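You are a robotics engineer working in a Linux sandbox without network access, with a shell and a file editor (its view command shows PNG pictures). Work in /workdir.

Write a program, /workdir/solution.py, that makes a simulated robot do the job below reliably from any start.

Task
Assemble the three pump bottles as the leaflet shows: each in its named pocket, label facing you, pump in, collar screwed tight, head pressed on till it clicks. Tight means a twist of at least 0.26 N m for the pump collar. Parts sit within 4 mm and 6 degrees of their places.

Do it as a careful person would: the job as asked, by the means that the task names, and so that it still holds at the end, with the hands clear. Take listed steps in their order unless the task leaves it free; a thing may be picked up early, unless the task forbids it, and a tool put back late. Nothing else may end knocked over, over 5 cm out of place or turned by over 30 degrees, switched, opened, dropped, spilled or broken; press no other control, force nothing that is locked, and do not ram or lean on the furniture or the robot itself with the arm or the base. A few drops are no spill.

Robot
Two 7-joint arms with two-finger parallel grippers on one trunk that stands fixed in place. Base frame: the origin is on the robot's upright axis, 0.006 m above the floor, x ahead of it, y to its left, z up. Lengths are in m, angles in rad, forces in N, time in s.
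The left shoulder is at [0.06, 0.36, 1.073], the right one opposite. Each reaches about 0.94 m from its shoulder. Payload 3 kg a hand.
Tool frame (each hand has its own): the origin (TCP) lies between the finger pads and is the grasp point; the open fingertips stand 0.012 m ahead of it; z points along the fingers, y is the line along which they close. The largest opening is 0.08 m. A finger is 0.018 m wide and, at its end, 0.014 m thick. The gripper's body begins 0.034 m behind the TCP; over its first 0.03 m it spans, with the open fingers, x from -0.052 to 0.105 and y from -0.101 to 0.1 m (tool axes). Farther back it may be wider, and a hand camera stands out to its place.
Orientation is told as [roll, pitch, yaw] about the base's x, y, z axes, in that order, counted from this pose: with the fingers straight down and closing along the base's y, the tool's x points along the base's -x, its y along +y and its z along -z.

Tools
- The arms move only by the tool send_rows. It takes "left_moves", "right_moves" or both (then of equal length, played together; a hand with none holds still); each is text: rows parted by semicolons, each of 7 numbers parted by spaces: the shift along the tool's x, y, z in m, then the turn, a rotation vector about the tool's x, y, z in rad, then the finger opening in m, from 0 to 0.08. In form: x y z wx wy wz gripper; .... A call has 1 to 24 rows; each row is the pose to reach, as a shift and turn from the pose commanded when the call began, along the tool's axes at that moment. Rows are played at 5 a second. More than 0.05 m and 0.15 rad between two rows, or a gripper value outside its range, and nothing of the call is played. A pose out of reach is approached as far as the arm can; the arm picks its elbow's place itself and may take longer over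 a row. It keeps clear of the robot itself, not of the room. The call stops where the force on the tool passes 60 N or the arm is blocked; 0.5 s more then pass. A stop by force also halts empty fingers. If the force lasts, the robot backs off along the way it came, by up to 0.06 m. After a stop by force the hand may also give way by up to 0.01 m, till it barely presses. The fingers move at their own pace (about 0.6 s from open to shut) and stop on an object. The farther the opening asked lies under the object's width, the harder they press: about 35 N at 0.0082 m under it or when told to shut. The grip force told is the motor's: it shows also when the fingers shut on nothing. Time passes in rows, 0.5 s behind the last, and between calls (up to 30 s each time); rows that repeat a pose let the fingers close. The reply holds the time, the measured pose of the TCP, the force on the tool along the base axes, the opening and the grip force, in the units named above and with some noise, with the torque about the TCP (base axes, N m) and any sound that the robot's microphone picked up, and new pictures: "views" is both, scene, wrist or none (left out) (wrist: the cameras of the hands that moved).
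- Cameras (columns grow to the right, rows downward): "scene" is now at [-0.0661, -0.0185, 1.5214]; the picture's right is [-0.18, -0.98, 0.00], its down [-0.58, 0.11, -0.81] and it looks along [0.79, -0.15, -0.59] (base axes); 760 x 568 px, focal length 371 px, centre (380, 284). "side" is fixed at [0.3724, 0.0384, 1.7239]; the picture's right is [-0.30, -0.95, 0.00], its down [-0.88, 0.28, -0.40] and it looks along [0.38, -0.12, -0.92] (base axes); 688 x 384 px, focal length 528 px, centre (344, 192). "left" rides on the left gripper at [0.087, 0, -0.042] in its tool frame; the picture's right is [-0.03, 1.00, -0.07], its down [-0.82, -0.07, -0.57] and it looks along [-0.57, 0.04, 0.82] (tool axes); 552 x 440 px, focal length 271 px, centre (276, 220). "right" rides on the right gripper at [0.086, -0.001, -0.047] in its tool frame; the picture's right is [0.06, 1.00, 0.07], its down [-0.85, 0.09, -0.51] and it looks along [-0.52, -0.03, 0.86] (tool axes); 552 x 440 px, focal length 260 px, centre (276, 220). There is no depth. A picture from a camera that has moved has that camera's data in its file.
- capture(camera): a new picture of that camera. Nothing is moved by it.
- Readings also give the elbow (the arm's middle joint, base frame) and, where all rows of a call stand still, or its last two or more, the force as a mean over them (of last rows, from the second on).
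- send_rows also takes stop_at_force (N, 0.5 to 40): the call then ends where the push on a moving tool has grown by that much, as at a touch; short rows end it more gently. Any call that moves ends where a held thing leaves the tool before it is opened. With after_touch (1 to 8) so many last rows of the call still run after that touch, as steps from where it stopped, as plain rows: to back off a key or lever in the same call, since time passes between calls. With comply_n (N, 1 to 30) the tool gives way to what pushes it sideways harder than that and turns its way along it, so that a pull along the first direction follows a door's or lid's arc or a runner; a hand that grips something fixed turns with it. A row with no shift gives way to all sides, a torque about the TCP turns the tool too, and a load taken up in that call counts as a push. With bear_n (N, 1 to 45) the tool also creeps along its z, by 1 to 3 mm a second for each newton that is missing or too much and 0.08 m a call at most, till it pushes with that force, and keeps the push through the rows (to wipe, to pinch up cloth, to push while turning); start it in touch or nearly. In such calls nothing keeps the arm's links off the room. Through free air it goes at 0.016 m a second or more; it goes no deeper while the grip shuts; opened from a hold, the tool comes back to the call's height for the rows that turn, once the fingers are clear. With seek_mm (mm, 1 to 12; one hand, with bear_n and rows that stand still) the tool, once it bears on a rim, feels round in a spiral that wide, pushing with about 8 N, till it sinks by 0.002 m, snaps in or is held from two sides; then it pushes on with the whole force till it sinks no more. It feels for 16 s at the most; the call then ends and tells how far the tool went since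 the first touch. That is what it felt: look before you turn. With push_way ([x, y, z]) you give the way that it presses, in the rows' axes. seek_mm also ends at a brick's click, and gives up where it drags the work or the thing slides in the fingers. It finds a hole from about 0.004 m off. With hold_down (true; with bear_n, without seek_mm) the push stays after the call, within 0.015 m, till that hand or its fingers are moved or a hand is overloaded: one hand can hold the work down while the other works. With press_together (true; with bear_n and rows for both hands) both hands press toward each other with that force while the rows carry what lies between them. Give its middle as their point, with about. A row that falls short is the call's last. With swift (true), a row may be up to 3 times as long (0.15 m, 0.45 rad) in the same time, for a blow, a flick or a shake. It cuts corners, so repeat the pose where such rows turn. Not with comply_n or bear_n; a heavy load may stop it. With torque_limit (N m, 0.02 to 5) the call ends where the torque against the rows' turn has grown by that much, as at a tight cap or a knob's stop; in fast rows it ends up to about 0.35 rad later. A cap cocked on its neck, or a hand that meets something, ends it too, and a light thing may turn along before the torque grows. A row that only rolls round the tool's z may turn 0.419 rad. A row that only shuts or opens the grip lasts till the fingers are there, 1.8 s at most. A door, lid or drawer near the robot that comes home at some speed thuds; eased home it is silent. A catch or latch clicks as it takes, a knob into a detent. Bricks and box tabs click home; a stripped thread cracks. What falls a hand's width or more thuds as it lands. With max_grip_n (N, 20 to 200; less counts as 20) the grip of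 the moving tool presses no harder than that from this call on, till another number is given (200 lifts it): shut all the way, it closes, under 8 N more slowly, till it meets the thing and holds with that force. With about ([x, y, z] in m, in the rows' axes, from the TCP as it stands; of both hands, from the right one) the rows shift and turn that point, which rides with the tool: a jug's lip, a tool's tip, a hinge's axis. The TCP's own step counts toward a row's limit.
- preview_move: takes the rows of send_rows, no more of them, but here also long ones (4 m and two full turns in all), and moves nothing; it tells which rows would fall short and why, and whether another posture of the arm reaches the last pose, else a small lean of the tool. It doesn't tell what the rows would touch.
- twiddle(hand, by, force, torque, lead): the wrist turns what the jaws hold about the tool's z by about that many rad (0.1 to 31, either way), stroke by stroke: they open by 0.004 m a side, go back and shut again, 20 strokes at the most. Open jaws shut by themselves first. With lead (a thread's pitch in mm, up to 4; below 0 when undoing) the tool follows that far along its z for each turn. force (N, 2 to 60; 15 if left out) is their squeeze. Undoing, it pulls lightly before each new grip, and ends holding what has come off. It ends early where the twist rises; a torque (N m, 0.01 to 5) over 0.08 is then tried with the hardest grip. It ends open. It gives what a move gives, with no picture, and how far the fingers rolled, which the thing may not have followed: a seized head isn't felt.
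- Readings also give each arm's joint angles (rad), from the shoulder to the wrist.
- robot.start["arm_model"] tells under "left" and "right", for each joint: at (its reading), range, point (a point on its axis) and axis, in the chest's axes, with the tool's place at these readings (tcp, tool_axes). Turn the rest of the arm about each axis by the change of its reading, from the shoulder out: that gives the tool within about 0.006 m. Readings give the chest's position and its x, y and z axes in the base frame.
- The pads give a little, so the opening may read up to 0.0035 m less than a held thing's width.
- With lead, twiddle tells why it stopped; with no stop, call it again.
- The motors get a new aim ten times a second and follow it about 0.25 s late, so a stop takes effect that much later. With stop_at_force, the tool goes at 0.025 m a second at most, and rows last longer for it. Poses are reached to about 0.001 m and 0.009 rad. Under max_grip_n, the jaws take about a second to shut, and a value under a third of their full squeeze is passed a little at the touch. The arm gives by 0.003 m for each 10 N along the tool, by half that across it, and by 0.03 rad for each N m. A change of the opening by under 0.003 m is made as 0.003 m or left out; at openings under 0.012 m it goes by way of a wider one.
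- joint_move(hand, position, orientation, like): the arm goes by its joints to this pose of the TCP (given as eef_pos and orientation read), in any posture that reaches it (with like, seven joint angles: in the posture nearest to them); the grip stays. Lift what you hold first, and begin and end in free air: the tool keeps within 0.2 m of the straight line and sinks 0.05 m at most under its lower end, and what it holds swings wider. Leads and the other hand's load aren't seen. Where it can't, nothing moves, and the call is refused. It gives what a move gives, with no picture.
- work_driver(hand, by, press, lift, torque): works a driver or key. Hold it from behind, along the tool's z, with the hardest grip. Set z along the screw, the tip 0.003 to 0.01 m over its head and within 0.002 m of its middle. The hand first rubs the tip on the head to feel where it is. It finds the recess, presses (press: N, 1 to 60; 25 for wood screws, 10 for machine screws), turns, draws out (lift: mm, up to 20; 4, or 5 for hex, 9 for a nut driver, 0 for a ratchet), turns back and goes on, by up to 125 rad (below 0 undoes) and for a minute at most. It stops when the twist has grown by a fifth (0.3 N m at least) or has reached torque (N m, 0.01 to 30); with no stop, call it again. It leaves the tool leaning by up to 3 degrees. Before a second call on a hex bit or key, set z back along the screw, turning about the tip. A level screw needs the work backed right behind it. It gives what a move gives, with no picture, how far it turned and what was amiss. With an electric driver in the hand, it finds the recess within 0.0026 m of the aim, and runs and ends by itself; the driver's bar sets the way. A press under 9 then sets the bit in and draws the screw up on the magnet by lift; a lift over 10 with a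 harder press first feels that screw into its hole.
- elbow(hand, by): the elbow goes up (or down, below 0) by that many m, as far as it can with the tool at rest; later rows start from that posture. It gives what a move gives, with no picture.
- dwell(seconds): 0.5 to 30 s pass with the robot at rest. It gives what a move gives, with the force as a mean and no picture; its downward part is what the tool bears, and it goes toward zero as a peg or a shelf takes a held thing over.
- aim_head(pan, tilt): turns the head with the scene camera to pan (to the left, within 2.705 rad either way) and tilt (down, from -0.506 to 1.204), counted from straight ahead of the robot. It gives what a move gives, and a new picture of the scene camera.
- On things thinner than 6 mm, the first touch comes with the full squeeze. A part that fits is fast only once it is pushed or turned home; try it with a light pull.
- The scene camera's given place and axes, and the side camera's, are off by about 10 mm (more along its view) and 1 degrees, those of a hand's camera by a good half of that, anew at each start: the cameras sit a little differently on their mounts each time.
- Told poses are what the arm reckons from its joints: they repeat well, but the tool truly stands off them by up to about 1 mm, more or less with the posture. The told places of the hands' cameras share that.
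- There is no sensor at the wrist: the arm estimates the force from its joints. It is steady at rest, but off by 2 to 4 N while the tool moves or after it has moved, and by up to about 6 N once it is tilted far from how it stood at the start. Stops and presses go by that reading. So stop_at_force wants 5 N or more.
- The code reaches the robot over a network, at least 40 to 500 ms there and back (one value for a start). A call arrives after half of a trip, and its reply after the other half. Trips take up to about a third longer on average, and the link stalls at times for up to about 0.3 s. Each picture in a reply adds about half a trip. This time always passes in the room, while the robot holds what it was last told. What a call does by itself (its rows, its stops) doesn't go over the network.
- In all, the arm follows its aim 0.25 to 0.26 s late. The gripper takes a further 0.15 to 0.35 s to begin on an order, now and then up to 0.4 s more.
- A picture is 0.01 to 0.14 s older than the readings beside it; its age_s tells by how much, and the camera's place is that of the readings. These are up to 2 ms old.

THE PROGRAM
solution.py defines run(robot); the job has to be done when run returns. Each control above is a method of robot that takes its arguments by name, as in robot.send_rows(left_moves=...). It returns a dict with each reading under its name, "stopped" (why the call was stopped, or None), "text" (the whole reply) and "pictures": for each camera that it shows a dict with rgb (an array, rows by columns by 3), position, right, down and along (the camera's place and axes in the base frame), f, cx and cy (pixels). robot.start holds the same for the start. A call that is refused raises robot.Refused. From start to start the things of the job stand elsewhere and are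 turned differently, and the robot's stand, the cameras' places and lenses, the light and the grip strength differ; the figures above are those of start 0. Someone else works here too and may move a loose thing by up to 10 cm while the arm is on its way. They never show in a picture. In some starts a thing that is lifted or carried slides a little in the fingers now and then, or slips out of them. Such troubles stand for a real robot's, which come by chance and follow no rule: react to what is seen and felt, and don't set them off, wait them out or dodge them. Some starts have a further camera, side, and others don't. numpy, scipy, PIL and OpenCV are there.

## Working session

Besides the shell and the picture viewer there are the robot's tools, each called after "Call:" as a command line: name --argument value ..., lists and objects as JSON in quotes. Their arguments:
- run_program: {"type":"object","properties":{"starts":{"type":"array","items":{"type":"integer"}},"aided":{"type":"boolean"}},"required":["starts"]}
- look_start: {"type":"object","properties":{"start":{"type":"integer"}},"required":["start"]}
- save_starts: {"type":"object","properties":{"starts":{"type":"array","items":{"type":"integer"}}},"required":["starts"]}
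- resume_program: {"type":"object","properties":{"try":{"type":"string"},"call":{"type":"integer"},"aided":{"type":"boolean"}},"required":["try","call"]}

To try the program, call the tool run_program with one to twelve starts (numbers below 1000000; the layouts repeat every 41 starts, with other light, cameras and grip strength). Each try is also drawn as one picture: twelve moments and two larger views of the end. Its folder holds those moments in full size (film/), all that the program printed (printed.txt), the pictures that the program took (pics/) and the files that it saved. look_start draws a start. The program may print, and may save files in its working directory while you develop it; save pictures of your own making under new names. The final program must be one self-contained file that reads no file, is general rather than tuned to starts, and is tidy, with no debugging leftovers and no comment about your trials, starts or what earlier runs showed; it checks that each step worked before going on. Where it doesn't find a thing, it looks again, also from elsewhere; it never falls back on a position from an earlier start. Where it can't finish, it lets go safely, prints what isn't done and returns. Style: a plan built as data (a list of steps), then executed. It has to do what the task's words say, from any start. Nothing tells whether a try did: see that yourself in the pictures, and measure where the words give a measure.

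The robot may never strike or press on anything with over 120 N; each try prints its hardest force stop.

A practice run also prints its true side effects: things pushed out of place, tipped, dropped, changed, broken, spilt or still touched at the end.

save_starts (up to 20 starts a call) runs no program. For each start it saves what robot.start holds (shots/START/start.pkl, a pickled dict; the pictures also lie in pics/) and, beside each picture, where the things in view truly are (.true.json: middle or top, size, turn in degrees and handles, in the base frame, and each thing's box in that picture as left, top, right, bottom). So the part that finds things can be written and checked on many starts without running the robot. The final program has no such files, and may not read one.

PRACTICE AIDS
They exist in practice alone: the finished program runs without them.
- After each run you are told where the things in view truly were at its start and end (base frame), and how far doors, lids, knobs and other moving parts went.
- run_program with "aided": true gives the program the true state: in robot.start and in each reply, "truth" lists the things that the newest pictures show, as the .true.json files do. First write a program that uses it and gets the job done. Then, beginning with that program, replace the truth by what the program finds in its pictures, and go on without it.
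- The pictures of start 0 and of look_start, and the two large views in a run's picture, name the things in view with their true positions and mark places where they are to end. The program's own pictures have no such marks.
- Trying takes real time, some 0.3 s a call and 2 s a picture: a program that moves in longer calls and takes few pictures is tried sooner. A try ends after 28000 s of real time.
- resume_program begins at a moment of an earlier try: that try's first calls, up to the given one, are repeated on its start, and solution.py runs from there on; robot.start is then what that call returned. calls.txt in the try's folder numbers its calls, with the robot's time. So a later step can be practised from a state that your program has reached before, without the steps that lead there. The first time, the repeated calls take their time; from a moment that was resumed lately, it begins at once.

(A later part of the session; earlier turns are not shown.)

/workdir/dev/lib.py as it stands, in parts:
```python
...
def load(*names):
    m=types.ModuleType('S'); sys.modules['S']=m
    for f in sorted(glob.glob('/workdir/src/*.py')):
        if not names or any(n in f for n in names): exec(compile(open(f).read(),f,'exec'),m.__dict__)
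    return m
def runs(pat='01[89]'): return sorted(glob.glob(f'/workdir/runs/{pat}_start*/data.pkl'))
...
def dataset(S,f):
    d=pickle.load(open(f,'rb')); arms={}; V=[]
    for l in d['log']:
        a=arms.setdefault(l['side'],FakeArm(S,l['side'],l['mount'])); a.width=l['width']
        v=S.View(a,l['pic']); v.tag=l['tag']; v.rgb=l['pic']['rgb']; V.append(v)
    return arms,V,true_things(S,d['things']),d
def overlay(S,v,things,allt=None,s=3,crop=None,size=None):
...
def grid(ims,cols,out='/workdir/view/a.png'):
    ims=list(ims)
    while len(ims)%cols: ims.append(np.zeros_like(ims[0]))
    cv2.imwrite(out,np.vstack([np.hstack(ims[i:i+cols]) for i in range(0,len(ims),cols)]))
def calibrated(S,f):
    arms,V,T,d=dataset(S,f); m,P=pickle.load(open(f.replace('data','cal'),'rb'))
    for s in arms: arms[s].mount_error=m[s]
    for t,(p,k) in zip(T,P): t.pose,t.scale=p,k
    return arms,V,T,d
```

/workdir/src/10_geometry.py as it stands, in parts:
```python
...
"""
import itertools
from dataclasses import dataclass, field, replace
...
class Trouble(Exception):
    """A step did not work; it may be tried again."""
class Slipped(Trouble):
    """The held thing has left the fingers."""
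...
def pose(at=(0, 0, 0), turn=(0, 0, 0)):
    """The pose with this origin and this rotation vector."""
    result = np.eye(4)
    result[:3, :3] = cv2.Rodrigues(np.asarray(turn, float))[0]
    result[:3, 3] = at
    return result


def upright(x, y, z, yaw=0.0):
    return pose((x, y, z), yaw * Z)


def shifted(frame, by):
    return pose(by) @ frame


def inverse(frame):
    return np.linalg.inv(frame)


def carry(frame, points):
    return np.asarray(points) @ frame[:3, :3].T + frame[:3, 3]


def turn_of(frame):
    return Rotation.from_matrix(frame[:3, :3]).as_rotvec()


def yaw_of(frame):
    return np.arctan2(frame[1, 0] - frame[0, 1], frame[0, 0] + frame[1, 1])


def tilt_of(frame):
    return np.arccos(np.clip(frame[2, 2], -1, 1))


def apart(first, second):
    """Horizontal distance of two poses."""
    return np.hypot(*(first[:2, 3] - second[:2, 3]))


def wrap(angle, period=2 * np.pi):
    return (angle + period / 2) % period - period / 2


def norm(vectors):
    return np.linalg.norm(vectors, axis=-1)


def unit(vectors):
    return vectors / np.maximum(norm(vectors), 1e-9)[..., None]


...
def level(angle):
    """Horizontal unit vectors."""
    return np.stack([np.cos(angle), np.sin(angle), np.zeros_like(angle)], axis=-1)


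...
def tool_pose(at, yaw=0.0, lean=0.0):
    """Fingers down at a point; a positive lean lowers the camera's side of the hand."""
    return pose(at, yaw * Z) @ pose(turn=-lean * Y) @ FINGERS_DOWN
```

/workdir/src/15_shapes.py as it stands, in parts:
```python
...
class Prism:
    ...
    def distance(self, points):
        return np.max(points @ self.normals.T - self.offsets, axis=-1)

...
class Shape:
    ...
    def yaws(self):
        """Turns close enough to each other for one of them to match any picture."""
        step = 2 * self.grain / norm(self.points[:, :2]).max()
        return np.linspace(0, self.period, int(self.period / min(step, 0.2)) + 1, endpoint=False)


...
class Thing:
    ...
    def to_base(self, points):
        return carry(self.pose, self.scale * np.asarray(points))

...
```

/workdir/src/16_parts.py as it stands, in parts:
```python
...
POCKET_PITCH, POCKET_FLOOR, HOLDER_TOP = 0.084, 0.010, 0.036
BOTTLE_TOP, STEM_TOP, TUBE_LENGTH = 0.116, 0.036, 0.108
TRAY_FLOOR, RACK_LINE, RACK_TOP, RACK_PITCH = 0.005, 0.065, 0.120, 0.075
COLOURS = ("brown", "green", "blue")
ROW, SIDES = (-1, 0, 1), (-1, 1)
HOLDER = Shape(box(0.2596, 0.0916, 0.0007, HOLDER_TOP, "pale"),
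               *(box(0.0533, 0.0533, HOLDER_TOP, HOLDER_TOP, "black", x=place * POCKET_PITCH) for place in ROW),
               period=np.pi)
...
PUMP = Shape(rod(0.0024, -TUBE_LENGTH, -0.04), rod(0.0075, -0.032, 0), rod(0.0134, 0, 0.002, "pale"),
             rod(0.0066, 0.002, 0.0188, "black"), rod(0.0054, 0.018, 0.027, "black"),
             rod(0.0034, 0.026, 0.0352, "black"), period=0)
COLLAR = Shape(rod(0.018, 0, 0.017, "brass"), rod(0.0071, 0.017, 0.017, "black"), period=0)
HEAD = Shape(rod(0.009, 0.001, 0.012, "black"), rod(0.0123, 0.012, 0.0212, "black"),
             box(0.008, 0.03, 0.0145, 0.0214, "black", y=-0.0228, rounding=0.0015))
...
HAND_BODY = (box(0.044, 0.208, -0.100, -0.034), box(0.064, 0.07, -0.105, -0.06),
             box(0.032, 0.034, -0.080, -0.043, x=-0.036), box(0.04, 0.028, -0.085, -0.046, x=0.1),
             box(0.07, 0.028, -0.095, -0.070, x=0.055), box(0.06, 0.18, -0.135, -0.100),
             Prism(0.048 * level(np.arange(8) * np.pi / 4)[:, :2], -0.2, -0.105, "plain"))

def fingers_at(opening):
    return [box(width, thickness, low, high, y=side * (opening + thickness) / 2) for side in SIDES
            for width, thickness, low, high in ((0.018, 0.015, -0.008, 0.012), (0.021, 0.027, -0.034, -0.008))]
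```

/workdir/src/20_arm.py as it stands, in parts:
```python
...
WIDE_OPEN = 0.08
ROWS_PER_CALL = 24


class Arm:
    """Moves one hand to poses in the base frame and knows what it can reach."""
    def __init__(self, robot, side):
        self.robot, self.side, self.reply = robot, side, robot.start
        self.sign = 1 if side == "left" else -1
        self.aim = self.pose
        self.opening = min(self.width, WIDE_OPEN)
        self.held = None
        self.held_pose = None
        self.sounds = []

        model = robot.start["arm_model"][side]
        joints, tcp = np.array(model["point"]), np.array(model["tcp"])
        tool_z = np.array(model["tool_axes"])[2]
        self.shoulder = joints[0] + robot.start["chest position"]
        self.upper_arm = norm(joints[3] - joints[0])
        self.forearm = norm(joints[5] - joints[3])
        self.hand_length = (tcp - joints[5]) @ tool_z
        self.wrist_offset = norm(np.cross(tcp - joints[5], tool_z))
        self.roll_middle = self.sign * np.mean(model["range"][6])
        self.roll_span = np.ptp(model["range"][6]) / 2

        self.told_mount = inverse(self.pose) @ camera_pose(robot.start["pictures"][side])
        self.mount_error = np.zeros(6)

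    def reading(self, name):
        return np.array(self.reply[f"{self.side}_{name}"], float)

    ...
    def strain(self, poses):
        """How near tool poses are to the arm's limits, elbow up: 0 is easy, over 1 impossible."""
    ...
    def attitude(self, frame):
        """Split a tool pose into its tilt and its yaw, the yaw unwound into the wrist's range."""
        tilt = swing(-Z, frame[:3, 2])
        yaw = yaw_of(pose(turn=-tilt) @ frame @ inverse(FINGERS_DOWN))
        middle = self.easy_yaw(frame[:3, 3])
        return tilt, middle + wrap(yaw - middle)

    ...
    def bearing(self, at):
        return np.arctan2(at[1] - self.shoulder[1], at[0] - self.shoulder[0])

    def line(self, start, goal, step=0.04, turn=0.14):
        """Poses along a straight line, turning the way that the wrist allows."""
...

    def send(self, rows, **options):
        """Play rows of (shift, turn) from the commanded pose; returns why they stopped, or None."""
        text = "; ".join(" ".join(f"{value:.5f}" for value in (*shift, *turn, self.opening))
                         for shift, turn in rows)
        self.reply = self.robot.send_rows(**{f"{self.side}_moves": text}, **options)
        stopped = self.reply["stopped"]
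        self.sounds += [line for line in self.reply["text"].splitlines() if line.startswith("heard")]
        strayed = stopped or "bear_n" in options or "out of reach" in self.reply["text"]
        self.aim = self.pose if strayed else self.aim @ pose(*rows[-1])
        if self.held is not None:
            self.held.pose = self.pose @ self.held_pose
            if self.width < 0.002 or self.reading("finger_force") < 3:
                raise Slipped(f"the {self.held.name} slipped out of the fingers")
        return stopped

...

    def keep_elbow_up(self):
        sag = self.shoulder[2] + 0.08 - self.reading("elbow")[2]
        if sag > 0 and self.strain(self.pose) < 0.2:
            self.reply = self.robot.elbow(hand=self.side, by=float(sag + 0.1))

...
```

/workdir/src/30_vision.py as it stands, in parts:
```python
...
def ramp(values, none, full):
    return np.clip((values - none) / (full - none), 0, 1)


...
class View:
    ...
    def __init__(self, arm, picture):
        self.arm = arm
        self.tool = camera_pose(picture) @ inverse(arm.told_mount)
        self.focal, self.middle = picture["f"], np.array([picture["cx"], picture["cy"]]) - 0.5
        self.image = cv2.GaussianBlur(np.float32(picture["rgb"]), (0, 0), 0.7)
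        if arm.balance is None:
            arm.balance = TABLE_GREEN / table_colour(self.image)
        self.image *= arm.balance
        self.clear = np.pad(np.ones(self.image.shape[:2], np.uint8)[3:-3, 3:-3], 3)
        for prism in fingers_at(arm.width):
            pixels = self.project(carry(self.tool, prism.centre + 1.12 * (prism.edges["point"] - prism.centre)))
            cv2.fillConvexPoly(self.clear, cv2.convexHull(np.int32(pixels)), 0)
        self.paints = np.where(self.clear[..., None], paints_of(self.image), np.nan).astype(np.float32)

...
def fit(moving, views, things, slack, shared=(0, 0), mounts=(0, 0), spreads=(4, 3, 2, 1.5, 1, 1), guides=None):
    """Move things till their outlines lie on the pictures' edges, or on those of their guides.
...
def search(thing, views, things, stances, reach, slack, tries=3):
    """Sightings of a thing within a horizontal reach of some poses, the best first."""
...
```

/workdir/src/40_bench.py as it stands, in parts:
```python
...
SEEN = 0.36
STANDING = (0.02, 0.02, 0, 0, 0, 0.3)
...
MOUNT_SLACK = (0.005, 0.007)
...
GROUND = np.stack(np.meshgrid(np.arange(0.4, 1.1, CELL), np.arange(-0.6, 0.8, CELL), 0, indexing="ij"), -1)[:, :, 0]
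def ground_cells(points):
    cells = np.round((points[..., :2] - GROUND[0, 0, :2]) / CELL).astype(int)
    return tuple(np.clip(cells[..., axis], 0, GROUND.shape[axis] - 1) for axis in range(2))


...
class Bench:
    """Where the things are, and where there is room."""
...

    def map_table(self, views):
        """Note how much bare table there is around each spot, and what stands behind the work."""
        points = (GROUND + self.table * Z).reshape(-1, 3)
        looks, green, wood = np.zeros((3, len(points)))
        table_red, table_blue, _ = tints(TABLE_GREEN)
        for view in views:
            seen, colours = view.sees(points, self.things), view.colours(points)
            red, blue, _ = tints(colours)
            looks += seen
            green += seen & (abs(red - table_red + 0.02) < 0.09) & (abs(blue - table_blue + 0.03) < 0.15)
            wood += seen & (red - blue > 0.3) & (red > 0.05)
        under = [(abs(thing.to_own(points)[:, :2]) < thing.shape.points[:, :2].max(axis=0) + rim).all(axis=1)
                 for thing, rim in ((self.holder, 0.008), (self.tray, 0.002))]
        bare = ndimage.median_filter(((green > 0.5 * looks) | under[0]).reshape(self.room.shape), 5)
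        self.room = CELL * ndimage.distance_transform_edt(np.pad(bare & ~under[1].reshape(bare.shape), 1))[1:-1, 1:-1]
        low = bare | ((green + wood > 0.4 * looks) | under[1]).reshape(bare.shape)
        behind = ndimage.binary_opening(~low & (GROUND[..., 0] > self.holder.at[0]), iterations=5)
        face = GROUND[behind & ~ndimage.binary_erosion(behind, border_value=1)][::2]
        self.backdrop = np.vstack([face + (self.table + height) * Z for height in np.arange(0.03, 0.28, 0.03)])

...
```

View /workdir/view/a.png

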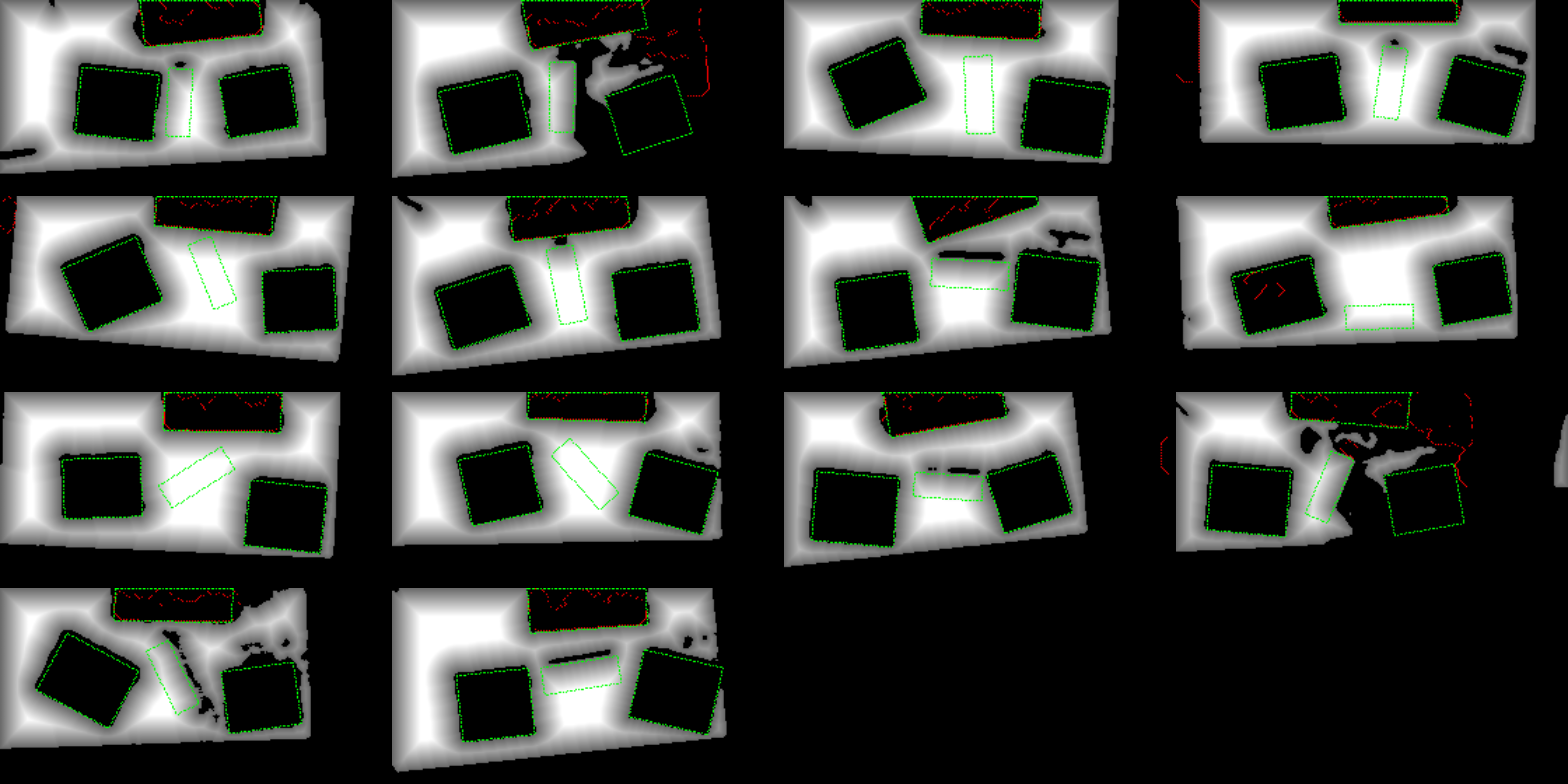

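```bash
cd /workdir && python - <<'E'
s=open('src/40_bench.py').read()
s=s.replace('''                 for thing, rim in ((self.holder, 0.008), (self.tray, 0.002))]
        bare = ndimage.median_filter(((green > 0.5 * looks) | under[0]).reshape(self.room.shape), 5)
''','''                 for thing, rim in ((self.holder, 0.008), (self.tray, 0.002), (self.holder, 0.05))]
        bare = (green > 0.45 * looks) | under[0] | (under[2] & (looks == 0))
        bare = ndimage.median_filter(bare.reshape(self.room.shape), 5)
''')
s=s.replace('''        face = GROUND[''','''        behind = np.logical_or.accumulate(ndimage.binary_propagation(behind & (GROUND[..., 0] > 1.0), mask=behind))
        face = GROUND[''')
s=s.replace('''    def map_table(''','''    def set_height(self, table, views):
        """Take the table's height from a touch, and fit the cameras' mounts to that."""
        for share in (0.5, 1):
            rise = share * (table - self.table)
            self.table += rise
            for thing in self.things:
                thing.pose = shifted(thing.pose, rise * Z)
            fit(self.things, views, self.things, STANDING, (0, 0.02), MOUNT_SLACK)
        self.scale = self.holder.scale

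    def map_table(''')
s+='''
    def spot(self, thing, views, reach):
        """Look for a thing around where it is believed to be; tells whether it was found."""
        rivals = [other for other in self.things if other is not thing and other.shape.period == thing.shape.period
                  and other.name.split()[-1] == thing.name.split()[-1]]
        turns = wrap(thing.shape.yaws(), thing.shape.period or 1)
        slack = np.multiply(STANDING, (1, 1, 1, 1, 1, thing.shape.period > 0))
        for seen in search(thing, views, self.things, [thing.pose @ pose(turn=turn * Z) for turn in turns], reach, slack,
                           tries=2 if reach < 0.03 else 6):
            if seen.agreement > SEEN and all(apart(seen.pose, rival.pose) > 0.015 for rival in rivals):
                self.move(thing, seen.pose)
                thing.agreement = seen.agreement
                return True
        return False

    def clearance(self, poses, opening, ignored=(), held=None):
        """For each tool pose, the least distance of the hand and of what it holds from everything else."""
        points = np.vstack([self.backdrop] + [thing.to_base(thing.shape.points)
                                              for thing in self.things if thing not in ignored])
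        bodies = [(pose(), 1.0, (*HAND_BODY, *fingers_at(round(opening, 3))))]
        if held is not None:
            bodies.append((held.pose, held.scale, held.shape.prisms))
        gaps = []
        for tool in poses:
            gap = min(0.05, 0.008 + carry(tool, HAND_CORNERS)[:, 2].min() - self.table - TRAY_FLOOR)
            near = points[norm(points - tool[:3, 3]) < 0.25]
            for offset, scale, prisms in bodies:
                own = carry(inverse(tool @ offset), near) / scale
                for prism in prisms:
                    close = own[norm(own - prism.centre) < prism.radius + 0.025]
                    gap = min(gap, scale * prism.distance(close).min(initial=1))
            gaps.append(gap)
        return np.array(gaps)
'''
open('src/40_bench.py','w').write(s)

s=open('src/16_parts.py').read()
s=s.replace('''

def fingers_at(''','''HAND_CORNERS = np.array([(x, side * y, z) for side in SIDES for x, y, z in (
    (0.009, 0.03, 0.012), (-0.009, 0.03, 0.012), (0.022, 0.104, -0.034), (-0.022, 0.104, -0.034),
    (0.12, 0.014, -0.046), (-0.052, 0.017, -0.043))])


@functools.lru_cache(maxsize=None)
def fingers_at(''')
open('src/16_parts.py','w').write(s)
s=open('src/10_geometry.py').read().replace("import itertools","import functools\nimport itertools")
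open('src/10_geometry.py','w').write(s)
s=open('src/30_vision.py').read().replace("fingers_at(arm.width)","fingers_at(round(arm.width, 3))")
open('src/30_vision.py','w').write(s)

s=open('src/20_arm.py').read()
s=s.replace("        self.aim = self.pose\n        self.opening","        self.home = tool_pose((0.42, 0.42 * self.sign, 1.1))\n        self.opening").replace("        self.sounds = []\n","")
s=s.replace("        self.mount_error = np.zeros(6)\n","        self.mount_error = np.zeros(6)\n        self.balance = None\n")
a=s.index("    def send("); b=s.index("    def keep_elbow_up")
s=s[:a]+'''    def lines(self, corners, step=0.04, turn=0.14):
        return [each for start, goal in zip(corners, corners[1:]) for each in self.line(start, goal, step, turn)]

    def send(self, rows, **options):
        """Play rows of (shift, turn) in the tool's axes; returns why they stopped, or None."""
        text = "; ".join(" ".join(f"{value:.5f}" for value in (*shift, *turn, self.opening))
                         for shift, turn in rows)
        try:
            self.reply = self.robot.send_rows(**{f"{self.side}_moves": text}, **options)
        except self.robot.Refused as refusal:
            raise Trouble(f"a move was refused ({refusal})") from refusal
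        if self.held is not None:
            held = self.held
            held.pose = self.pose @ self.held_pose
            if self.width < 0.002 or self.reading("finger_force") < 3:
                self.held = None
                raise Slipped(f"the {held.name} slipped out of the fingers")
        return self.reply["stopped"]

    def play(self, poses, **options):
        while poses:
            back = inverse(self.pose)
            rows = [((back @ each)[:3, 3], turn_of(back @ each)) for each in poses[:ROWS_PER_CALL]]
            rows = rows[:1] + list(itertools.takewhile(lambda row: norm(row[1]) < 2.9, rows[1:]))
            poses = poses[len(rows):]
            stopped = self.send(rows, **options)
            if stopped:
                return stopped
        return None

    def is_at(self, goal, within=0.008):
        error = inverse(goal) @ self.pose
        return norm(error[:3, 3]) < within and norm(turn_of(error)) < 10 * within

    def move(self, *goals, step=0.04):
        """Go through free air by straight lines."""
        stopped = self.play(self.lines((self.pose, *goals), step))
        if stopped or not self.is_at(goals[-1]):
            raise Trouble(f"the {self.side} hand did not get to its place ({stopped or 'it fell short'})")

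    def settle(self, goal):
        """Go to a pose nearby and take out what is left of the error."""
        for _ in range(3):
            if not self.is_at(goal, 0.0004):
                self.move(goal, step=0.01)

    def feel(self, goal, force=8, step=0.005):
        """Go toward a pose till the hand touches something; tells whether it did."""
        return bool(self.play(self.line(self.pose, goal, step), stop_at_force=force))

    def seek(self, force, width_mm):
        """Bear down and feel round for a hole."""
        down = [float(value) for value in -self.pose[2, :3]]
        self.send([STILL] * 4, bear_n=force, seek_mm=width_mm, push_way=down)

    def fingers(self, opening):
        self.opening = float(np.clip(opening, 0, WIDE_OPEN))
        self.send([STILL])

'''+s[b:]
s=s.replace("ROWS_PER_CALL = 24\n","ROWS_PER_CALL = 24\nSTILL = (np.zeros(3), np.zeros(3))\n")
open('src/20_arm.py','w').write(s)
E
sed -i "s/for l in d\['log'\]:/for l in d['log'][1::-1]+d['log'][2:]:/; s/    return arms,V,true_things/    V[:2]=V[1::-1]\n    return arms,V,true_things/" dev/lib.py
grep -h -i "seek\|felt\|snap\|heard\|mean" runs/01[0-6]_start0/printed.txt | cut -c1-420 | awk 'NR%3==0' | head -8; grep -n "seek\|torque_limit" dev/t*.py | cut -c1-220
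```

```text
 359.1 [0.6213, -0.0395, 0.8979] [-0.004, 0.003, 0.0] F [0.0, 0.3, 5.5] M [-0.07, 0.28, -0.13] w 0.0218 34.6 the right tool went since the first touch: [0.0012, 0.0007, -0.007] heard: snap stopped in row 4 (right hand): it sank and bears again, or is held from two sides; the commanded pose is now the measured one
dev/t3.py:22:            brief(b.go(h,hold=3,bear_n=8,seek_mm=4),h,'seek'); b.p[h]=b.pos(h)
dev/t5.py:21:            brief(b.go(h,hold=3,bear_n=35,seek_mm=3),h); sync(b,h,b.last)
```

```bash
cd /workdir && cat > src/50_plan.py <<'E'

# ---------------------------------------------------------------- choosing grips, ways and places

FACING_ROBOT = -np.pi / 2
HOVER = 0.07
ALL_ROUND = np.arange(24) * np.pi / 12
LEANS = (0, 0.1, -0.1, 0.2, -0.2, 0.3, -0.3, 0.4, -0.4)
MOST_STRAIN = 0.95


@dataclass(frozen=True)
class Hold:
    """Where the fingers take a part: the TCP and the tool's yaw in the part's frame, and the width there."""
    at: tuple
    yaw: float
    width: float
    cost: float = 0.0


@dataclass(frozen=True)
class Handling:
    """How a part is held, how far it rises to come free, and how far it sinks to its seat."""
    holds: list
    spare_opening: float
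    lift: float
    entry: float
    lean_cost: float
    slants: tuple = (0,)


def handling_of(part):
    size = part.scale
    if part.shape is HOLDER:
        height = HOLDER_TOP * size - 0.008
        walls = [Hold((0, side * 0.0363 * size, height), yaw, 0.0193 * size) for side in SIDES for yaw in (0, np.pi)]
        dividers = [Hold((side * POCKET_PITCH * size / 2, 0, height), way * np.pi / 2, 0.0307 * size)
                    for side in SIDES for way in SIDES]
        return Handling(walls + dividers, 0.02, 0.035, 0.035, 1.5)
    if part.shape is PUMP:
        length = TUBE_LENGTH * size + 0.012
        return Handling([Hold((0, 0, 0.0175), yaw, 0.0132 * size) for yaw in ALL_ROUND], 0.02, length, length, 6)
    if part.shape is COLLAR:
        holds = [Hold((0, 0, 0.0165), yaw, 0.036 * size) for yaw in ALL_ROUND]
        return Handling(holds, 0.012, 0, (STEM_TOP + COLLAR_LOOSE) * size + 0.008, 3, (0, 0.6, -0.6))
    if part.shape is HEAD:
        holds = [Hold((0, 0, 0.018 * size), side * np.pi / 2 + skew, 0.0246 * size, abs(skew))
                 for side in SIDES for skew in (0, 0.25, -0.25, 0.5, -0.5)]
        return Handling(holds, 0.012, 0, HEAD_DEPTH * size + 0.008, 3, (0, 0.6, -0.6))
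    holds = [Hold((0, 0, BOTTLE_TOP * size + 0.001), yaw, 0.0274 * size) for yaw in ALL_ROUND]
    return Handling(holds, 0.02, 0.04, (HOLDER_TOP - POCKET_FLOOR) * size + 0.012, 5)


@dataclass
class Transfer:
    """A way to bring a part to its seat: tool is the grip in the part's frame, turn the part's on the seat."""
    cost: float
    arm: Arm
    tool: np.ndarray
    width: float
    opening: float
    way: np.ndarray
    path: list
    turn: float = 0.0


def strain_cost(strain):
    return np.where(strain > MOST_STRAIN, np.inf, strain ** 2)


def gap_cost(gap):
    return np.where(gap < 0.002, np.inf, 2 * ramp(gap, 0.014, 0.002) ** 2)


def path_cost(bench, arm, path, opening, ignored):
    cost = strain_cost(arm.strain(np.array(path)).max())
    if np.isinf(cost):
        return np.inf
    aside = abs(wrap(arm.attitude(path[0])[1] - arm.bearing(path[0][:3, 3])))
    return float(cost + 0.05 * aside + gap_cost(bench.clearance(path, opening, ignored).min()))


def rising(tool, height, way=Z):
    return [shifted(tool, part * way) for part in np.linspace(0, height, int(height / 0.025) + 2)]


def picks(bench, arm, part, lean, ignored):
    """The ways in which a hand with this lean can take a part from where it is."""
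    handling = handling_of(part)
    for hold in handling.holds:
        tool, opening = tool_pose(hold.at, hold.yaw, lean), hold.width + handling.spare_opening
        grip = part.pose @ tool
        options = []
        for slant in handling.slants:
            way = unit(Z + slant * np.cross(grip[:3, 1], Z))
            path = rising(grip, max(HOVER, handling.lift), way)
            path += rising(path[-1], 0.05)[1:] if slant else []
            cost = path_cost(bench, arm, path, opening, ignored) + 0.3 * abs(slant)
            options.append(Transfer(cost + hold.cost + handling.lean_cost * abs(lean), arm, tool, hold.width,
                                    opening, way, path))
            if cost < 0.3:
                break
        best = min(options, key=lambda option: option.cost)
        if np.isfinite(best.cost):
            yield best


def plan_transfer(bench, arms, part, seat, beneath=()):
    """The easiest way to bring a part onto a seat, or None."""
    handling, ignored = handling_of(part), (part, *beneath)
    best, place_costs = None, {}
    for lean, arm in itertools.product(LEANS, arms):
        if best and best.cost < handling.lean_cost * abs(lean):
            break
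        for pick in picks(bench, arm, part, lean, (part,)):
            for turn in (0,) if part.shape.period else ALL_ROUND:
                tool = seat @ pose(turn=turn * Z) @ pick.tool
                key = arm, tuple(np.round(tool, 4).flat)
                if key not in place_costs:
                    place_costs[key] = path_cost(bench, arm, rising(tool, handling.entry), pick.opening, ignored)
                if pick.cost + place_costs[key] < (best.cost if best else np.inf):
                    best = replace(pick, cost=pick.cost + place_costs[key], turn=turn)
    return best


def reach_cost(arm, points, lean_cost):
    """How hard it is for an arm to work at each of these points."""
    return np.min([strain_cost(arm.strain(np.array([tool_pose(at, arm.bearing(at), lean) for at in points])))
                   + lean_cost * lean for lean in (0, 0.1, 0.2, 0.3)], axis=0)


def crowding_cost(bench, arm, part, feet):
    """How hard it is to pick a part up when a bottle stands at each of these points."""
    ignored = [thing for thing in bench.things if thing is part or bench.tray not in (thing, thing.rests_on)]
    heights, radii = bench.scale * np.array([(0.05, 0.085, 0.13, 0.16), (0.03, 0.03, 0.018, 0.018)])
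    column = feet[:, None] + heights[:, None] * Z
    costs = np.full(len(feet), 4.0)
    for pick in (pick for lean in LEANS[:7] for pick in picks(bench, arm, part, lean, ignored)):
        open_ = costs > pick.cost
        own = np.array([carry(inverse(tool), column[open_]) for tool in pick.path])
        gaps = np.min([prism.distance(own) - radii for prism in HAND_BODY], axis=(0, 1, 3))
        costs[open_] = np.minimum(costs[open_], pick.cost + gap_cost(gaps))
    return costs


def holder_places(bench, left, right):
    """Poses on the bare table in which the holder faces the robot, the handiest first."""
    holder = bench.holder
    outline = holder.scale * HOLDER.points[::3]
    places, costs = [], []
    for yaw in FACING_ROBOT + np.array([0, 0.12, -0.12, 0.24, -0.24]):
        centres = GROUND[::2, ::2][bench.room[::2, ::2] > 0.045] + bench.table * Z
        centres = centres[np.all([norm(centres - arm.shoulder) < 0.92 for arm in (left, right)], axis=0)]
        room = bench.room[ground_cells(centres[:, None] + carry(pose(turn=yaw * Z), outline))].min(axis=1)
        places += [upright(*centre, yaw) for centre in centres[room > 0.008]]
        costs.extend(3 * abs(yaw - FACING_ROBOT) + 2 * ramp(room[room > 0.008], 0.04, 0.005) ** 2)
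    if abs(wrap(yaw_of(holder.pose) - FACING_ROBOT)) < 0.1:
        places, costs = places + [holder.pose], costs + [-0.3]
    if not places:
        return []
    feet = np.array([carry(place, holder.scale * POCKET_PITCH * np.outer(ROW, X)) for place in places])
    spots, index = np.unique(np.round(feet.reshape(-1, 3) / 0.008) * 0.008, axis=0, return_inverse=True)
    index = index.reshape(-1, 3)
    reach = reach_cost(left, spots + 0.17 * bench.scale * Z, 5) + reach_cost(right, spots + 0.27 * bench.scale * Z, 8)
    costs = costs + np.minimum(reach, 6)[index].sum(axis=1)
    for part in bench.things:
        if part.shape in (COLLAR, HEAD):
            costs += crowding_cost(bench, right, part, spots)[index].max(axis=1)
    return [places[each] for each in np.argsort(costs)]


def within_reach(arm, tool):
    """The tool pose, drawn toward the shoulder as far as it has to be."""
    inward = -level(arm.bearing(tool[:3, 3]))
    return next((each for each in rising(tool, 0.15, inward) if arm.strain(each) < MOST_STRAIN), tool)


def route(bench, arm, goal):
    """Corners of a clear way for the hand and its load to a pose, as low as it can be."""
    start = arm.pose
    held = arm.held and replace(arm.held, pose=arm.held_pose)

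    def gap(*corners):
        path = [corners[0]] + arm.lines(corners, 0.02, 0.14)
        if arm.strain(np.array(path)).max() > max(1, arm.strain(start) + 0.02):
            return -1
        return bench.clearance(path, max(arm.opening, arm.width), (arm.held,), held).min()

    least = min(0.008, gap(start), gap(goal)) - 0.002
    for height in np.arange(min(start[2, 3], goal[2, 3]), max(start[2, 3], bench.table + 0.45), 0.02):
        up, over = (within_reach(arm, shifted(end, (height - end[2, 3]) * Z)) if height > end[2, 3] else end
                    for end in (start, goal))
        turns = [[shifted(over, up[:3, 3] - over[:3, 3])], [shifted(up, over[:3, 3] - up[:3, 3])]]
        for between in [[]] + turns * (arm.held is bench.holder):
            if gap(up, *between, over) > 0.015 and min(gap(start, up), gap(over, goal)) > least:
                return [corner for corner in (up, *between, over) if corner is not start and corner is not goal] + [goal]
    raise Trouble(f"there is no clear way for the {arm.side} hand")


def vantages(bench, arm, target, distance, azimuth, pitch):
    """Poses from which a hand's camera looks at a point, nearest to the wished direction first."""
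    mount = arm.mount
    for turn, nod in sorted(itertools.product((0, 0.25, -0.25, 0.5, -0.5), (0, 0.15, -0.15, 0.3, -0.3)), key=norm):
        along = np.sin(pitch + nod) * level(azimuth + turn) - np.cos(pitch + nod) * Z
        tool = tool_pose((0, 0, 0), azimuth + turn, pitch + nod - np.arctan2(-mount[0, 2], mount[2, 2]))
        tool = shifted(tool, target - distance * along - (tool @ mount)[:3, 3])
        if tool[0, 3] > 0.33 and arm.strain(tool) < 0.7 and bench.clearance([tool], WIDE_OPEN)[0] > 0.02:
            yield np.hypot(turn, nod) + arm.strain(tool), tool
E
sed -i 's/^COLOURS = /COLLAR_LOOSE, COLLAR_TIGHT, THREAD_PITCH, HEAD_DEPTH = 0.0054, 0.013, 0.0033, 0.0086\nCOLOURS = /' src/16_parts.py
cat > dev/p1.py <<'E'
from lib import *
import time
S=load()
class FR:
    def __init__(s,start): s.start=start
def benches():
    for f in runs():
        arms,V,T,d=calibrated(S,f); B=S.Bench(); B.things=T; B.holder=T[0]; B.table=T[0].at[2]; B.scale=T[0].scale
        B.tray=[t for t in T if t.name=='pump tray'][0]
        for i,t in enumerate(T):
            if t.name in('pump','collar','head'): t.rests_on=B.tray; t.name=f'{i} {t.name}'
        B.map_table([v for v in V if v.tag in('survey','kit','bottles')])
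        yield f[23:26],B,[S.Arm(FR(d['start']),s) for s in('left','right')]
def desc(t): return '--' if t is None else '%s%.1f/%.1f'%(t.arm.side[0],S.tilt_of(t.tool@S.FINGERS_DOWN),t.cost)
if __name__=='__main__':
  ims=[]
  for n,B,A in benches():
    t0=time.time(); k=B.scale; P=S.holder_places(B,*A); t1=time.time()
    o=[desc(S.plan_transfer(B,A,B.holder,P[0]))]; B.holder.pose=P[0]; stacks=[[B.holder] for _ in range(3)]
    im=cv2.cvtColor(np.uint8(np.where(B.room>0,100+np.minimum(B.room*1500,155),0)),cv2.COLOR_GRAY2BGR); im[S.ground_cells(B.backdrop)]=(0,0,255)
    for t in B.things: im[S.ground_cells(t.to_base(t.shape.points))]=(0,200,0)
    ims.append(im[::-1,::-1])
    for kind,z in(('bottle',.01),('pump',.126),('collar',.121),('head',.153)):
        for i,t in enumerate([t for t in B.things if t.name.endswith(kind)]):
            seat=P[0]@S.pose(((i-1)*.084*k,0,z*k)); o.append(desc(S.plan_transfer(B,A,t,seat,stacks[i]))); t.pose=seat; stacks[i].append(t)
    print(n,'%.0f %.0f'%(t1-t0,time.time()-t1),P[0][:2,3].round(2),round(np.degrees(S.yaw_of(P[0]))),*o)
  grid([cv2.resize(i,None,fx=1.4,fy=1.4) for i in ims],4)
E
cd dev; python p1.py
```

```text
100 10 17 [0.57 0.12] -90 l0.0/0.1 l0.0/0.1 l0.0/0.0 l0.0/0.0 r0.0/1.7 r0.0/1.3 r0.0/1.2 -- r0.2/1.1 r0.4/2.6 -- -- --
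101 11 18 [0.59 0.16] -90 l0.0/0.1 l0.0/0.0 l0.0/0.1 l0.0/0.2 l0.0/1.3 r0.0/0.9 r0.0/1.1 l0.4/3.1 r0.3/2.7 r0.0/1.2 l0.0/1.1 l0.0/0.3 --
102 10 10 [0.61 0.11] -90 l0.0/0.1 l0.0/0.2 l0.0/0.1 l0.0/0.1 r0.1/1.7 r0.0/0.3 r0.0/1.1 r0.2/2.1 r0.1/0.5 r0.1/0.7 -- r0.0/0.0 r0.0/0.2
103 10 12 [0.66 0.03] -90 l0.0/0.2 l0.0/0.1 l0.0/0.0 l0.0/0.2 r0.0/1.6 r0.0/0.6 r0.0/1.1 -- r0.3/1.2 r0.3/1.5 -- r0.0/1.5 r0.0/1.5
124 11 9 [0.65 0.03] -90 l0.3/0.5 l0.0/0.1 l0.0/0.1 l0.0/0.2 r0.0/1.1 r0.0/0.8 r0.0/1.2 r0.3/2.4 r0.0/0.5 r0.0/0.9 r0.0/0.1 -- r0.0/0.6
127 11 13 [0.59 0.13] -83 l0.0/0.1 l0.0/0.1 l0.0/0.0 l0.0/0.1 r0.1/1.6 r0.0/0.4 r0.0/1.0 r0.1/0.8 -- r0.3/2.0 l0.0/1.0 r0.0/0.7 r0.0/0.1
130 10 11 [0.62 0.14] -83 l0.1/0.3 l0.0/0.0 l0.0/0.0 l0.0/0.1 r0.2/2.5 r0.0/0.7 r0.0/1.1 r0.1/1.7 r0.0/0.0 r0.2/1.8 -- -- r0.0/1.9
133 10 12 [0.66 0.02] -90 l0.0/0.0 l0.0/0.1 l0.0/0.0 l0.0/0.0 r0.0/1.2 r0.0/1.0 r0.0/1.3 r0.1/1.2 r0.2/1.0 r0.0/2.2 r0.0/1.4 r0.1/1.9 r0.0/0.1
136 11 14 [0.61 0.09] -90 l0.0/0.1 l0.0/0.0 l0.0/0.0 l0.0/0.0 r0.0/1.3 r0.0/0.3 r0.0/1.1 l0.2/2.2 r0.2/2.0 r0.1/1.4 r0.0/1.2 r0.0/0.1 r0.0/0.5
139 10 11 [0.63 0.11] -90 l0.0/0.1 l0.0/0.1 l0.0/0.1 l0.0/0.1 r0.1/2.1 r0.0/0.7 r0.0/1.1 r0.1/0.7 -- r0.1/1.1 -- r0.1/1.4 r0.0/2.4
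147 10 17 [0.61 0.17] -83 l0.0/0.0 l0.0/0.1 l0.0/0.1 l0.0/0.1 l0.1/2.2 r0.1/1.5 r0.0/1.8 -- r0.3/1.6 r0.3/2.4 l0.0/1.1 r0.0/1.0 r0.0/0.1
150 10 19 [0.62 0.17] -83 l0.0/0.1 l0.0/0.0 l0.0/0.1 l0.0/0.1 l0.0/2.0 r0.0/0.6 r0.0/1.2 -- r0.3/1.3 r0.4/2.7 l0.0/2.6 r0.0/1.2 r0.0/0.1
153 10 15 [0.6  0.12] -90 l0.0/0.1 l0.0/0.1 l0.0/0.1 l0.0/0.1 r0.0/1.4 r0.0/0.8 r0.0/1.1 -- r0.3/2.8 r0.0/0.5 -- r0.0/0.0 r0.0/0.1
157 9 8 [0.59 0.11] -83 l0.0/0.1 l0.0/0.1 l0.0/0.0 l0.0/0.1 r0.0/1.5 r0.0/0.3 r0.0/1.0 r0.0/0.5 r0.1/0.8 r0.2/1.0 r0.0/2.3 r0.0/0.6 --
```

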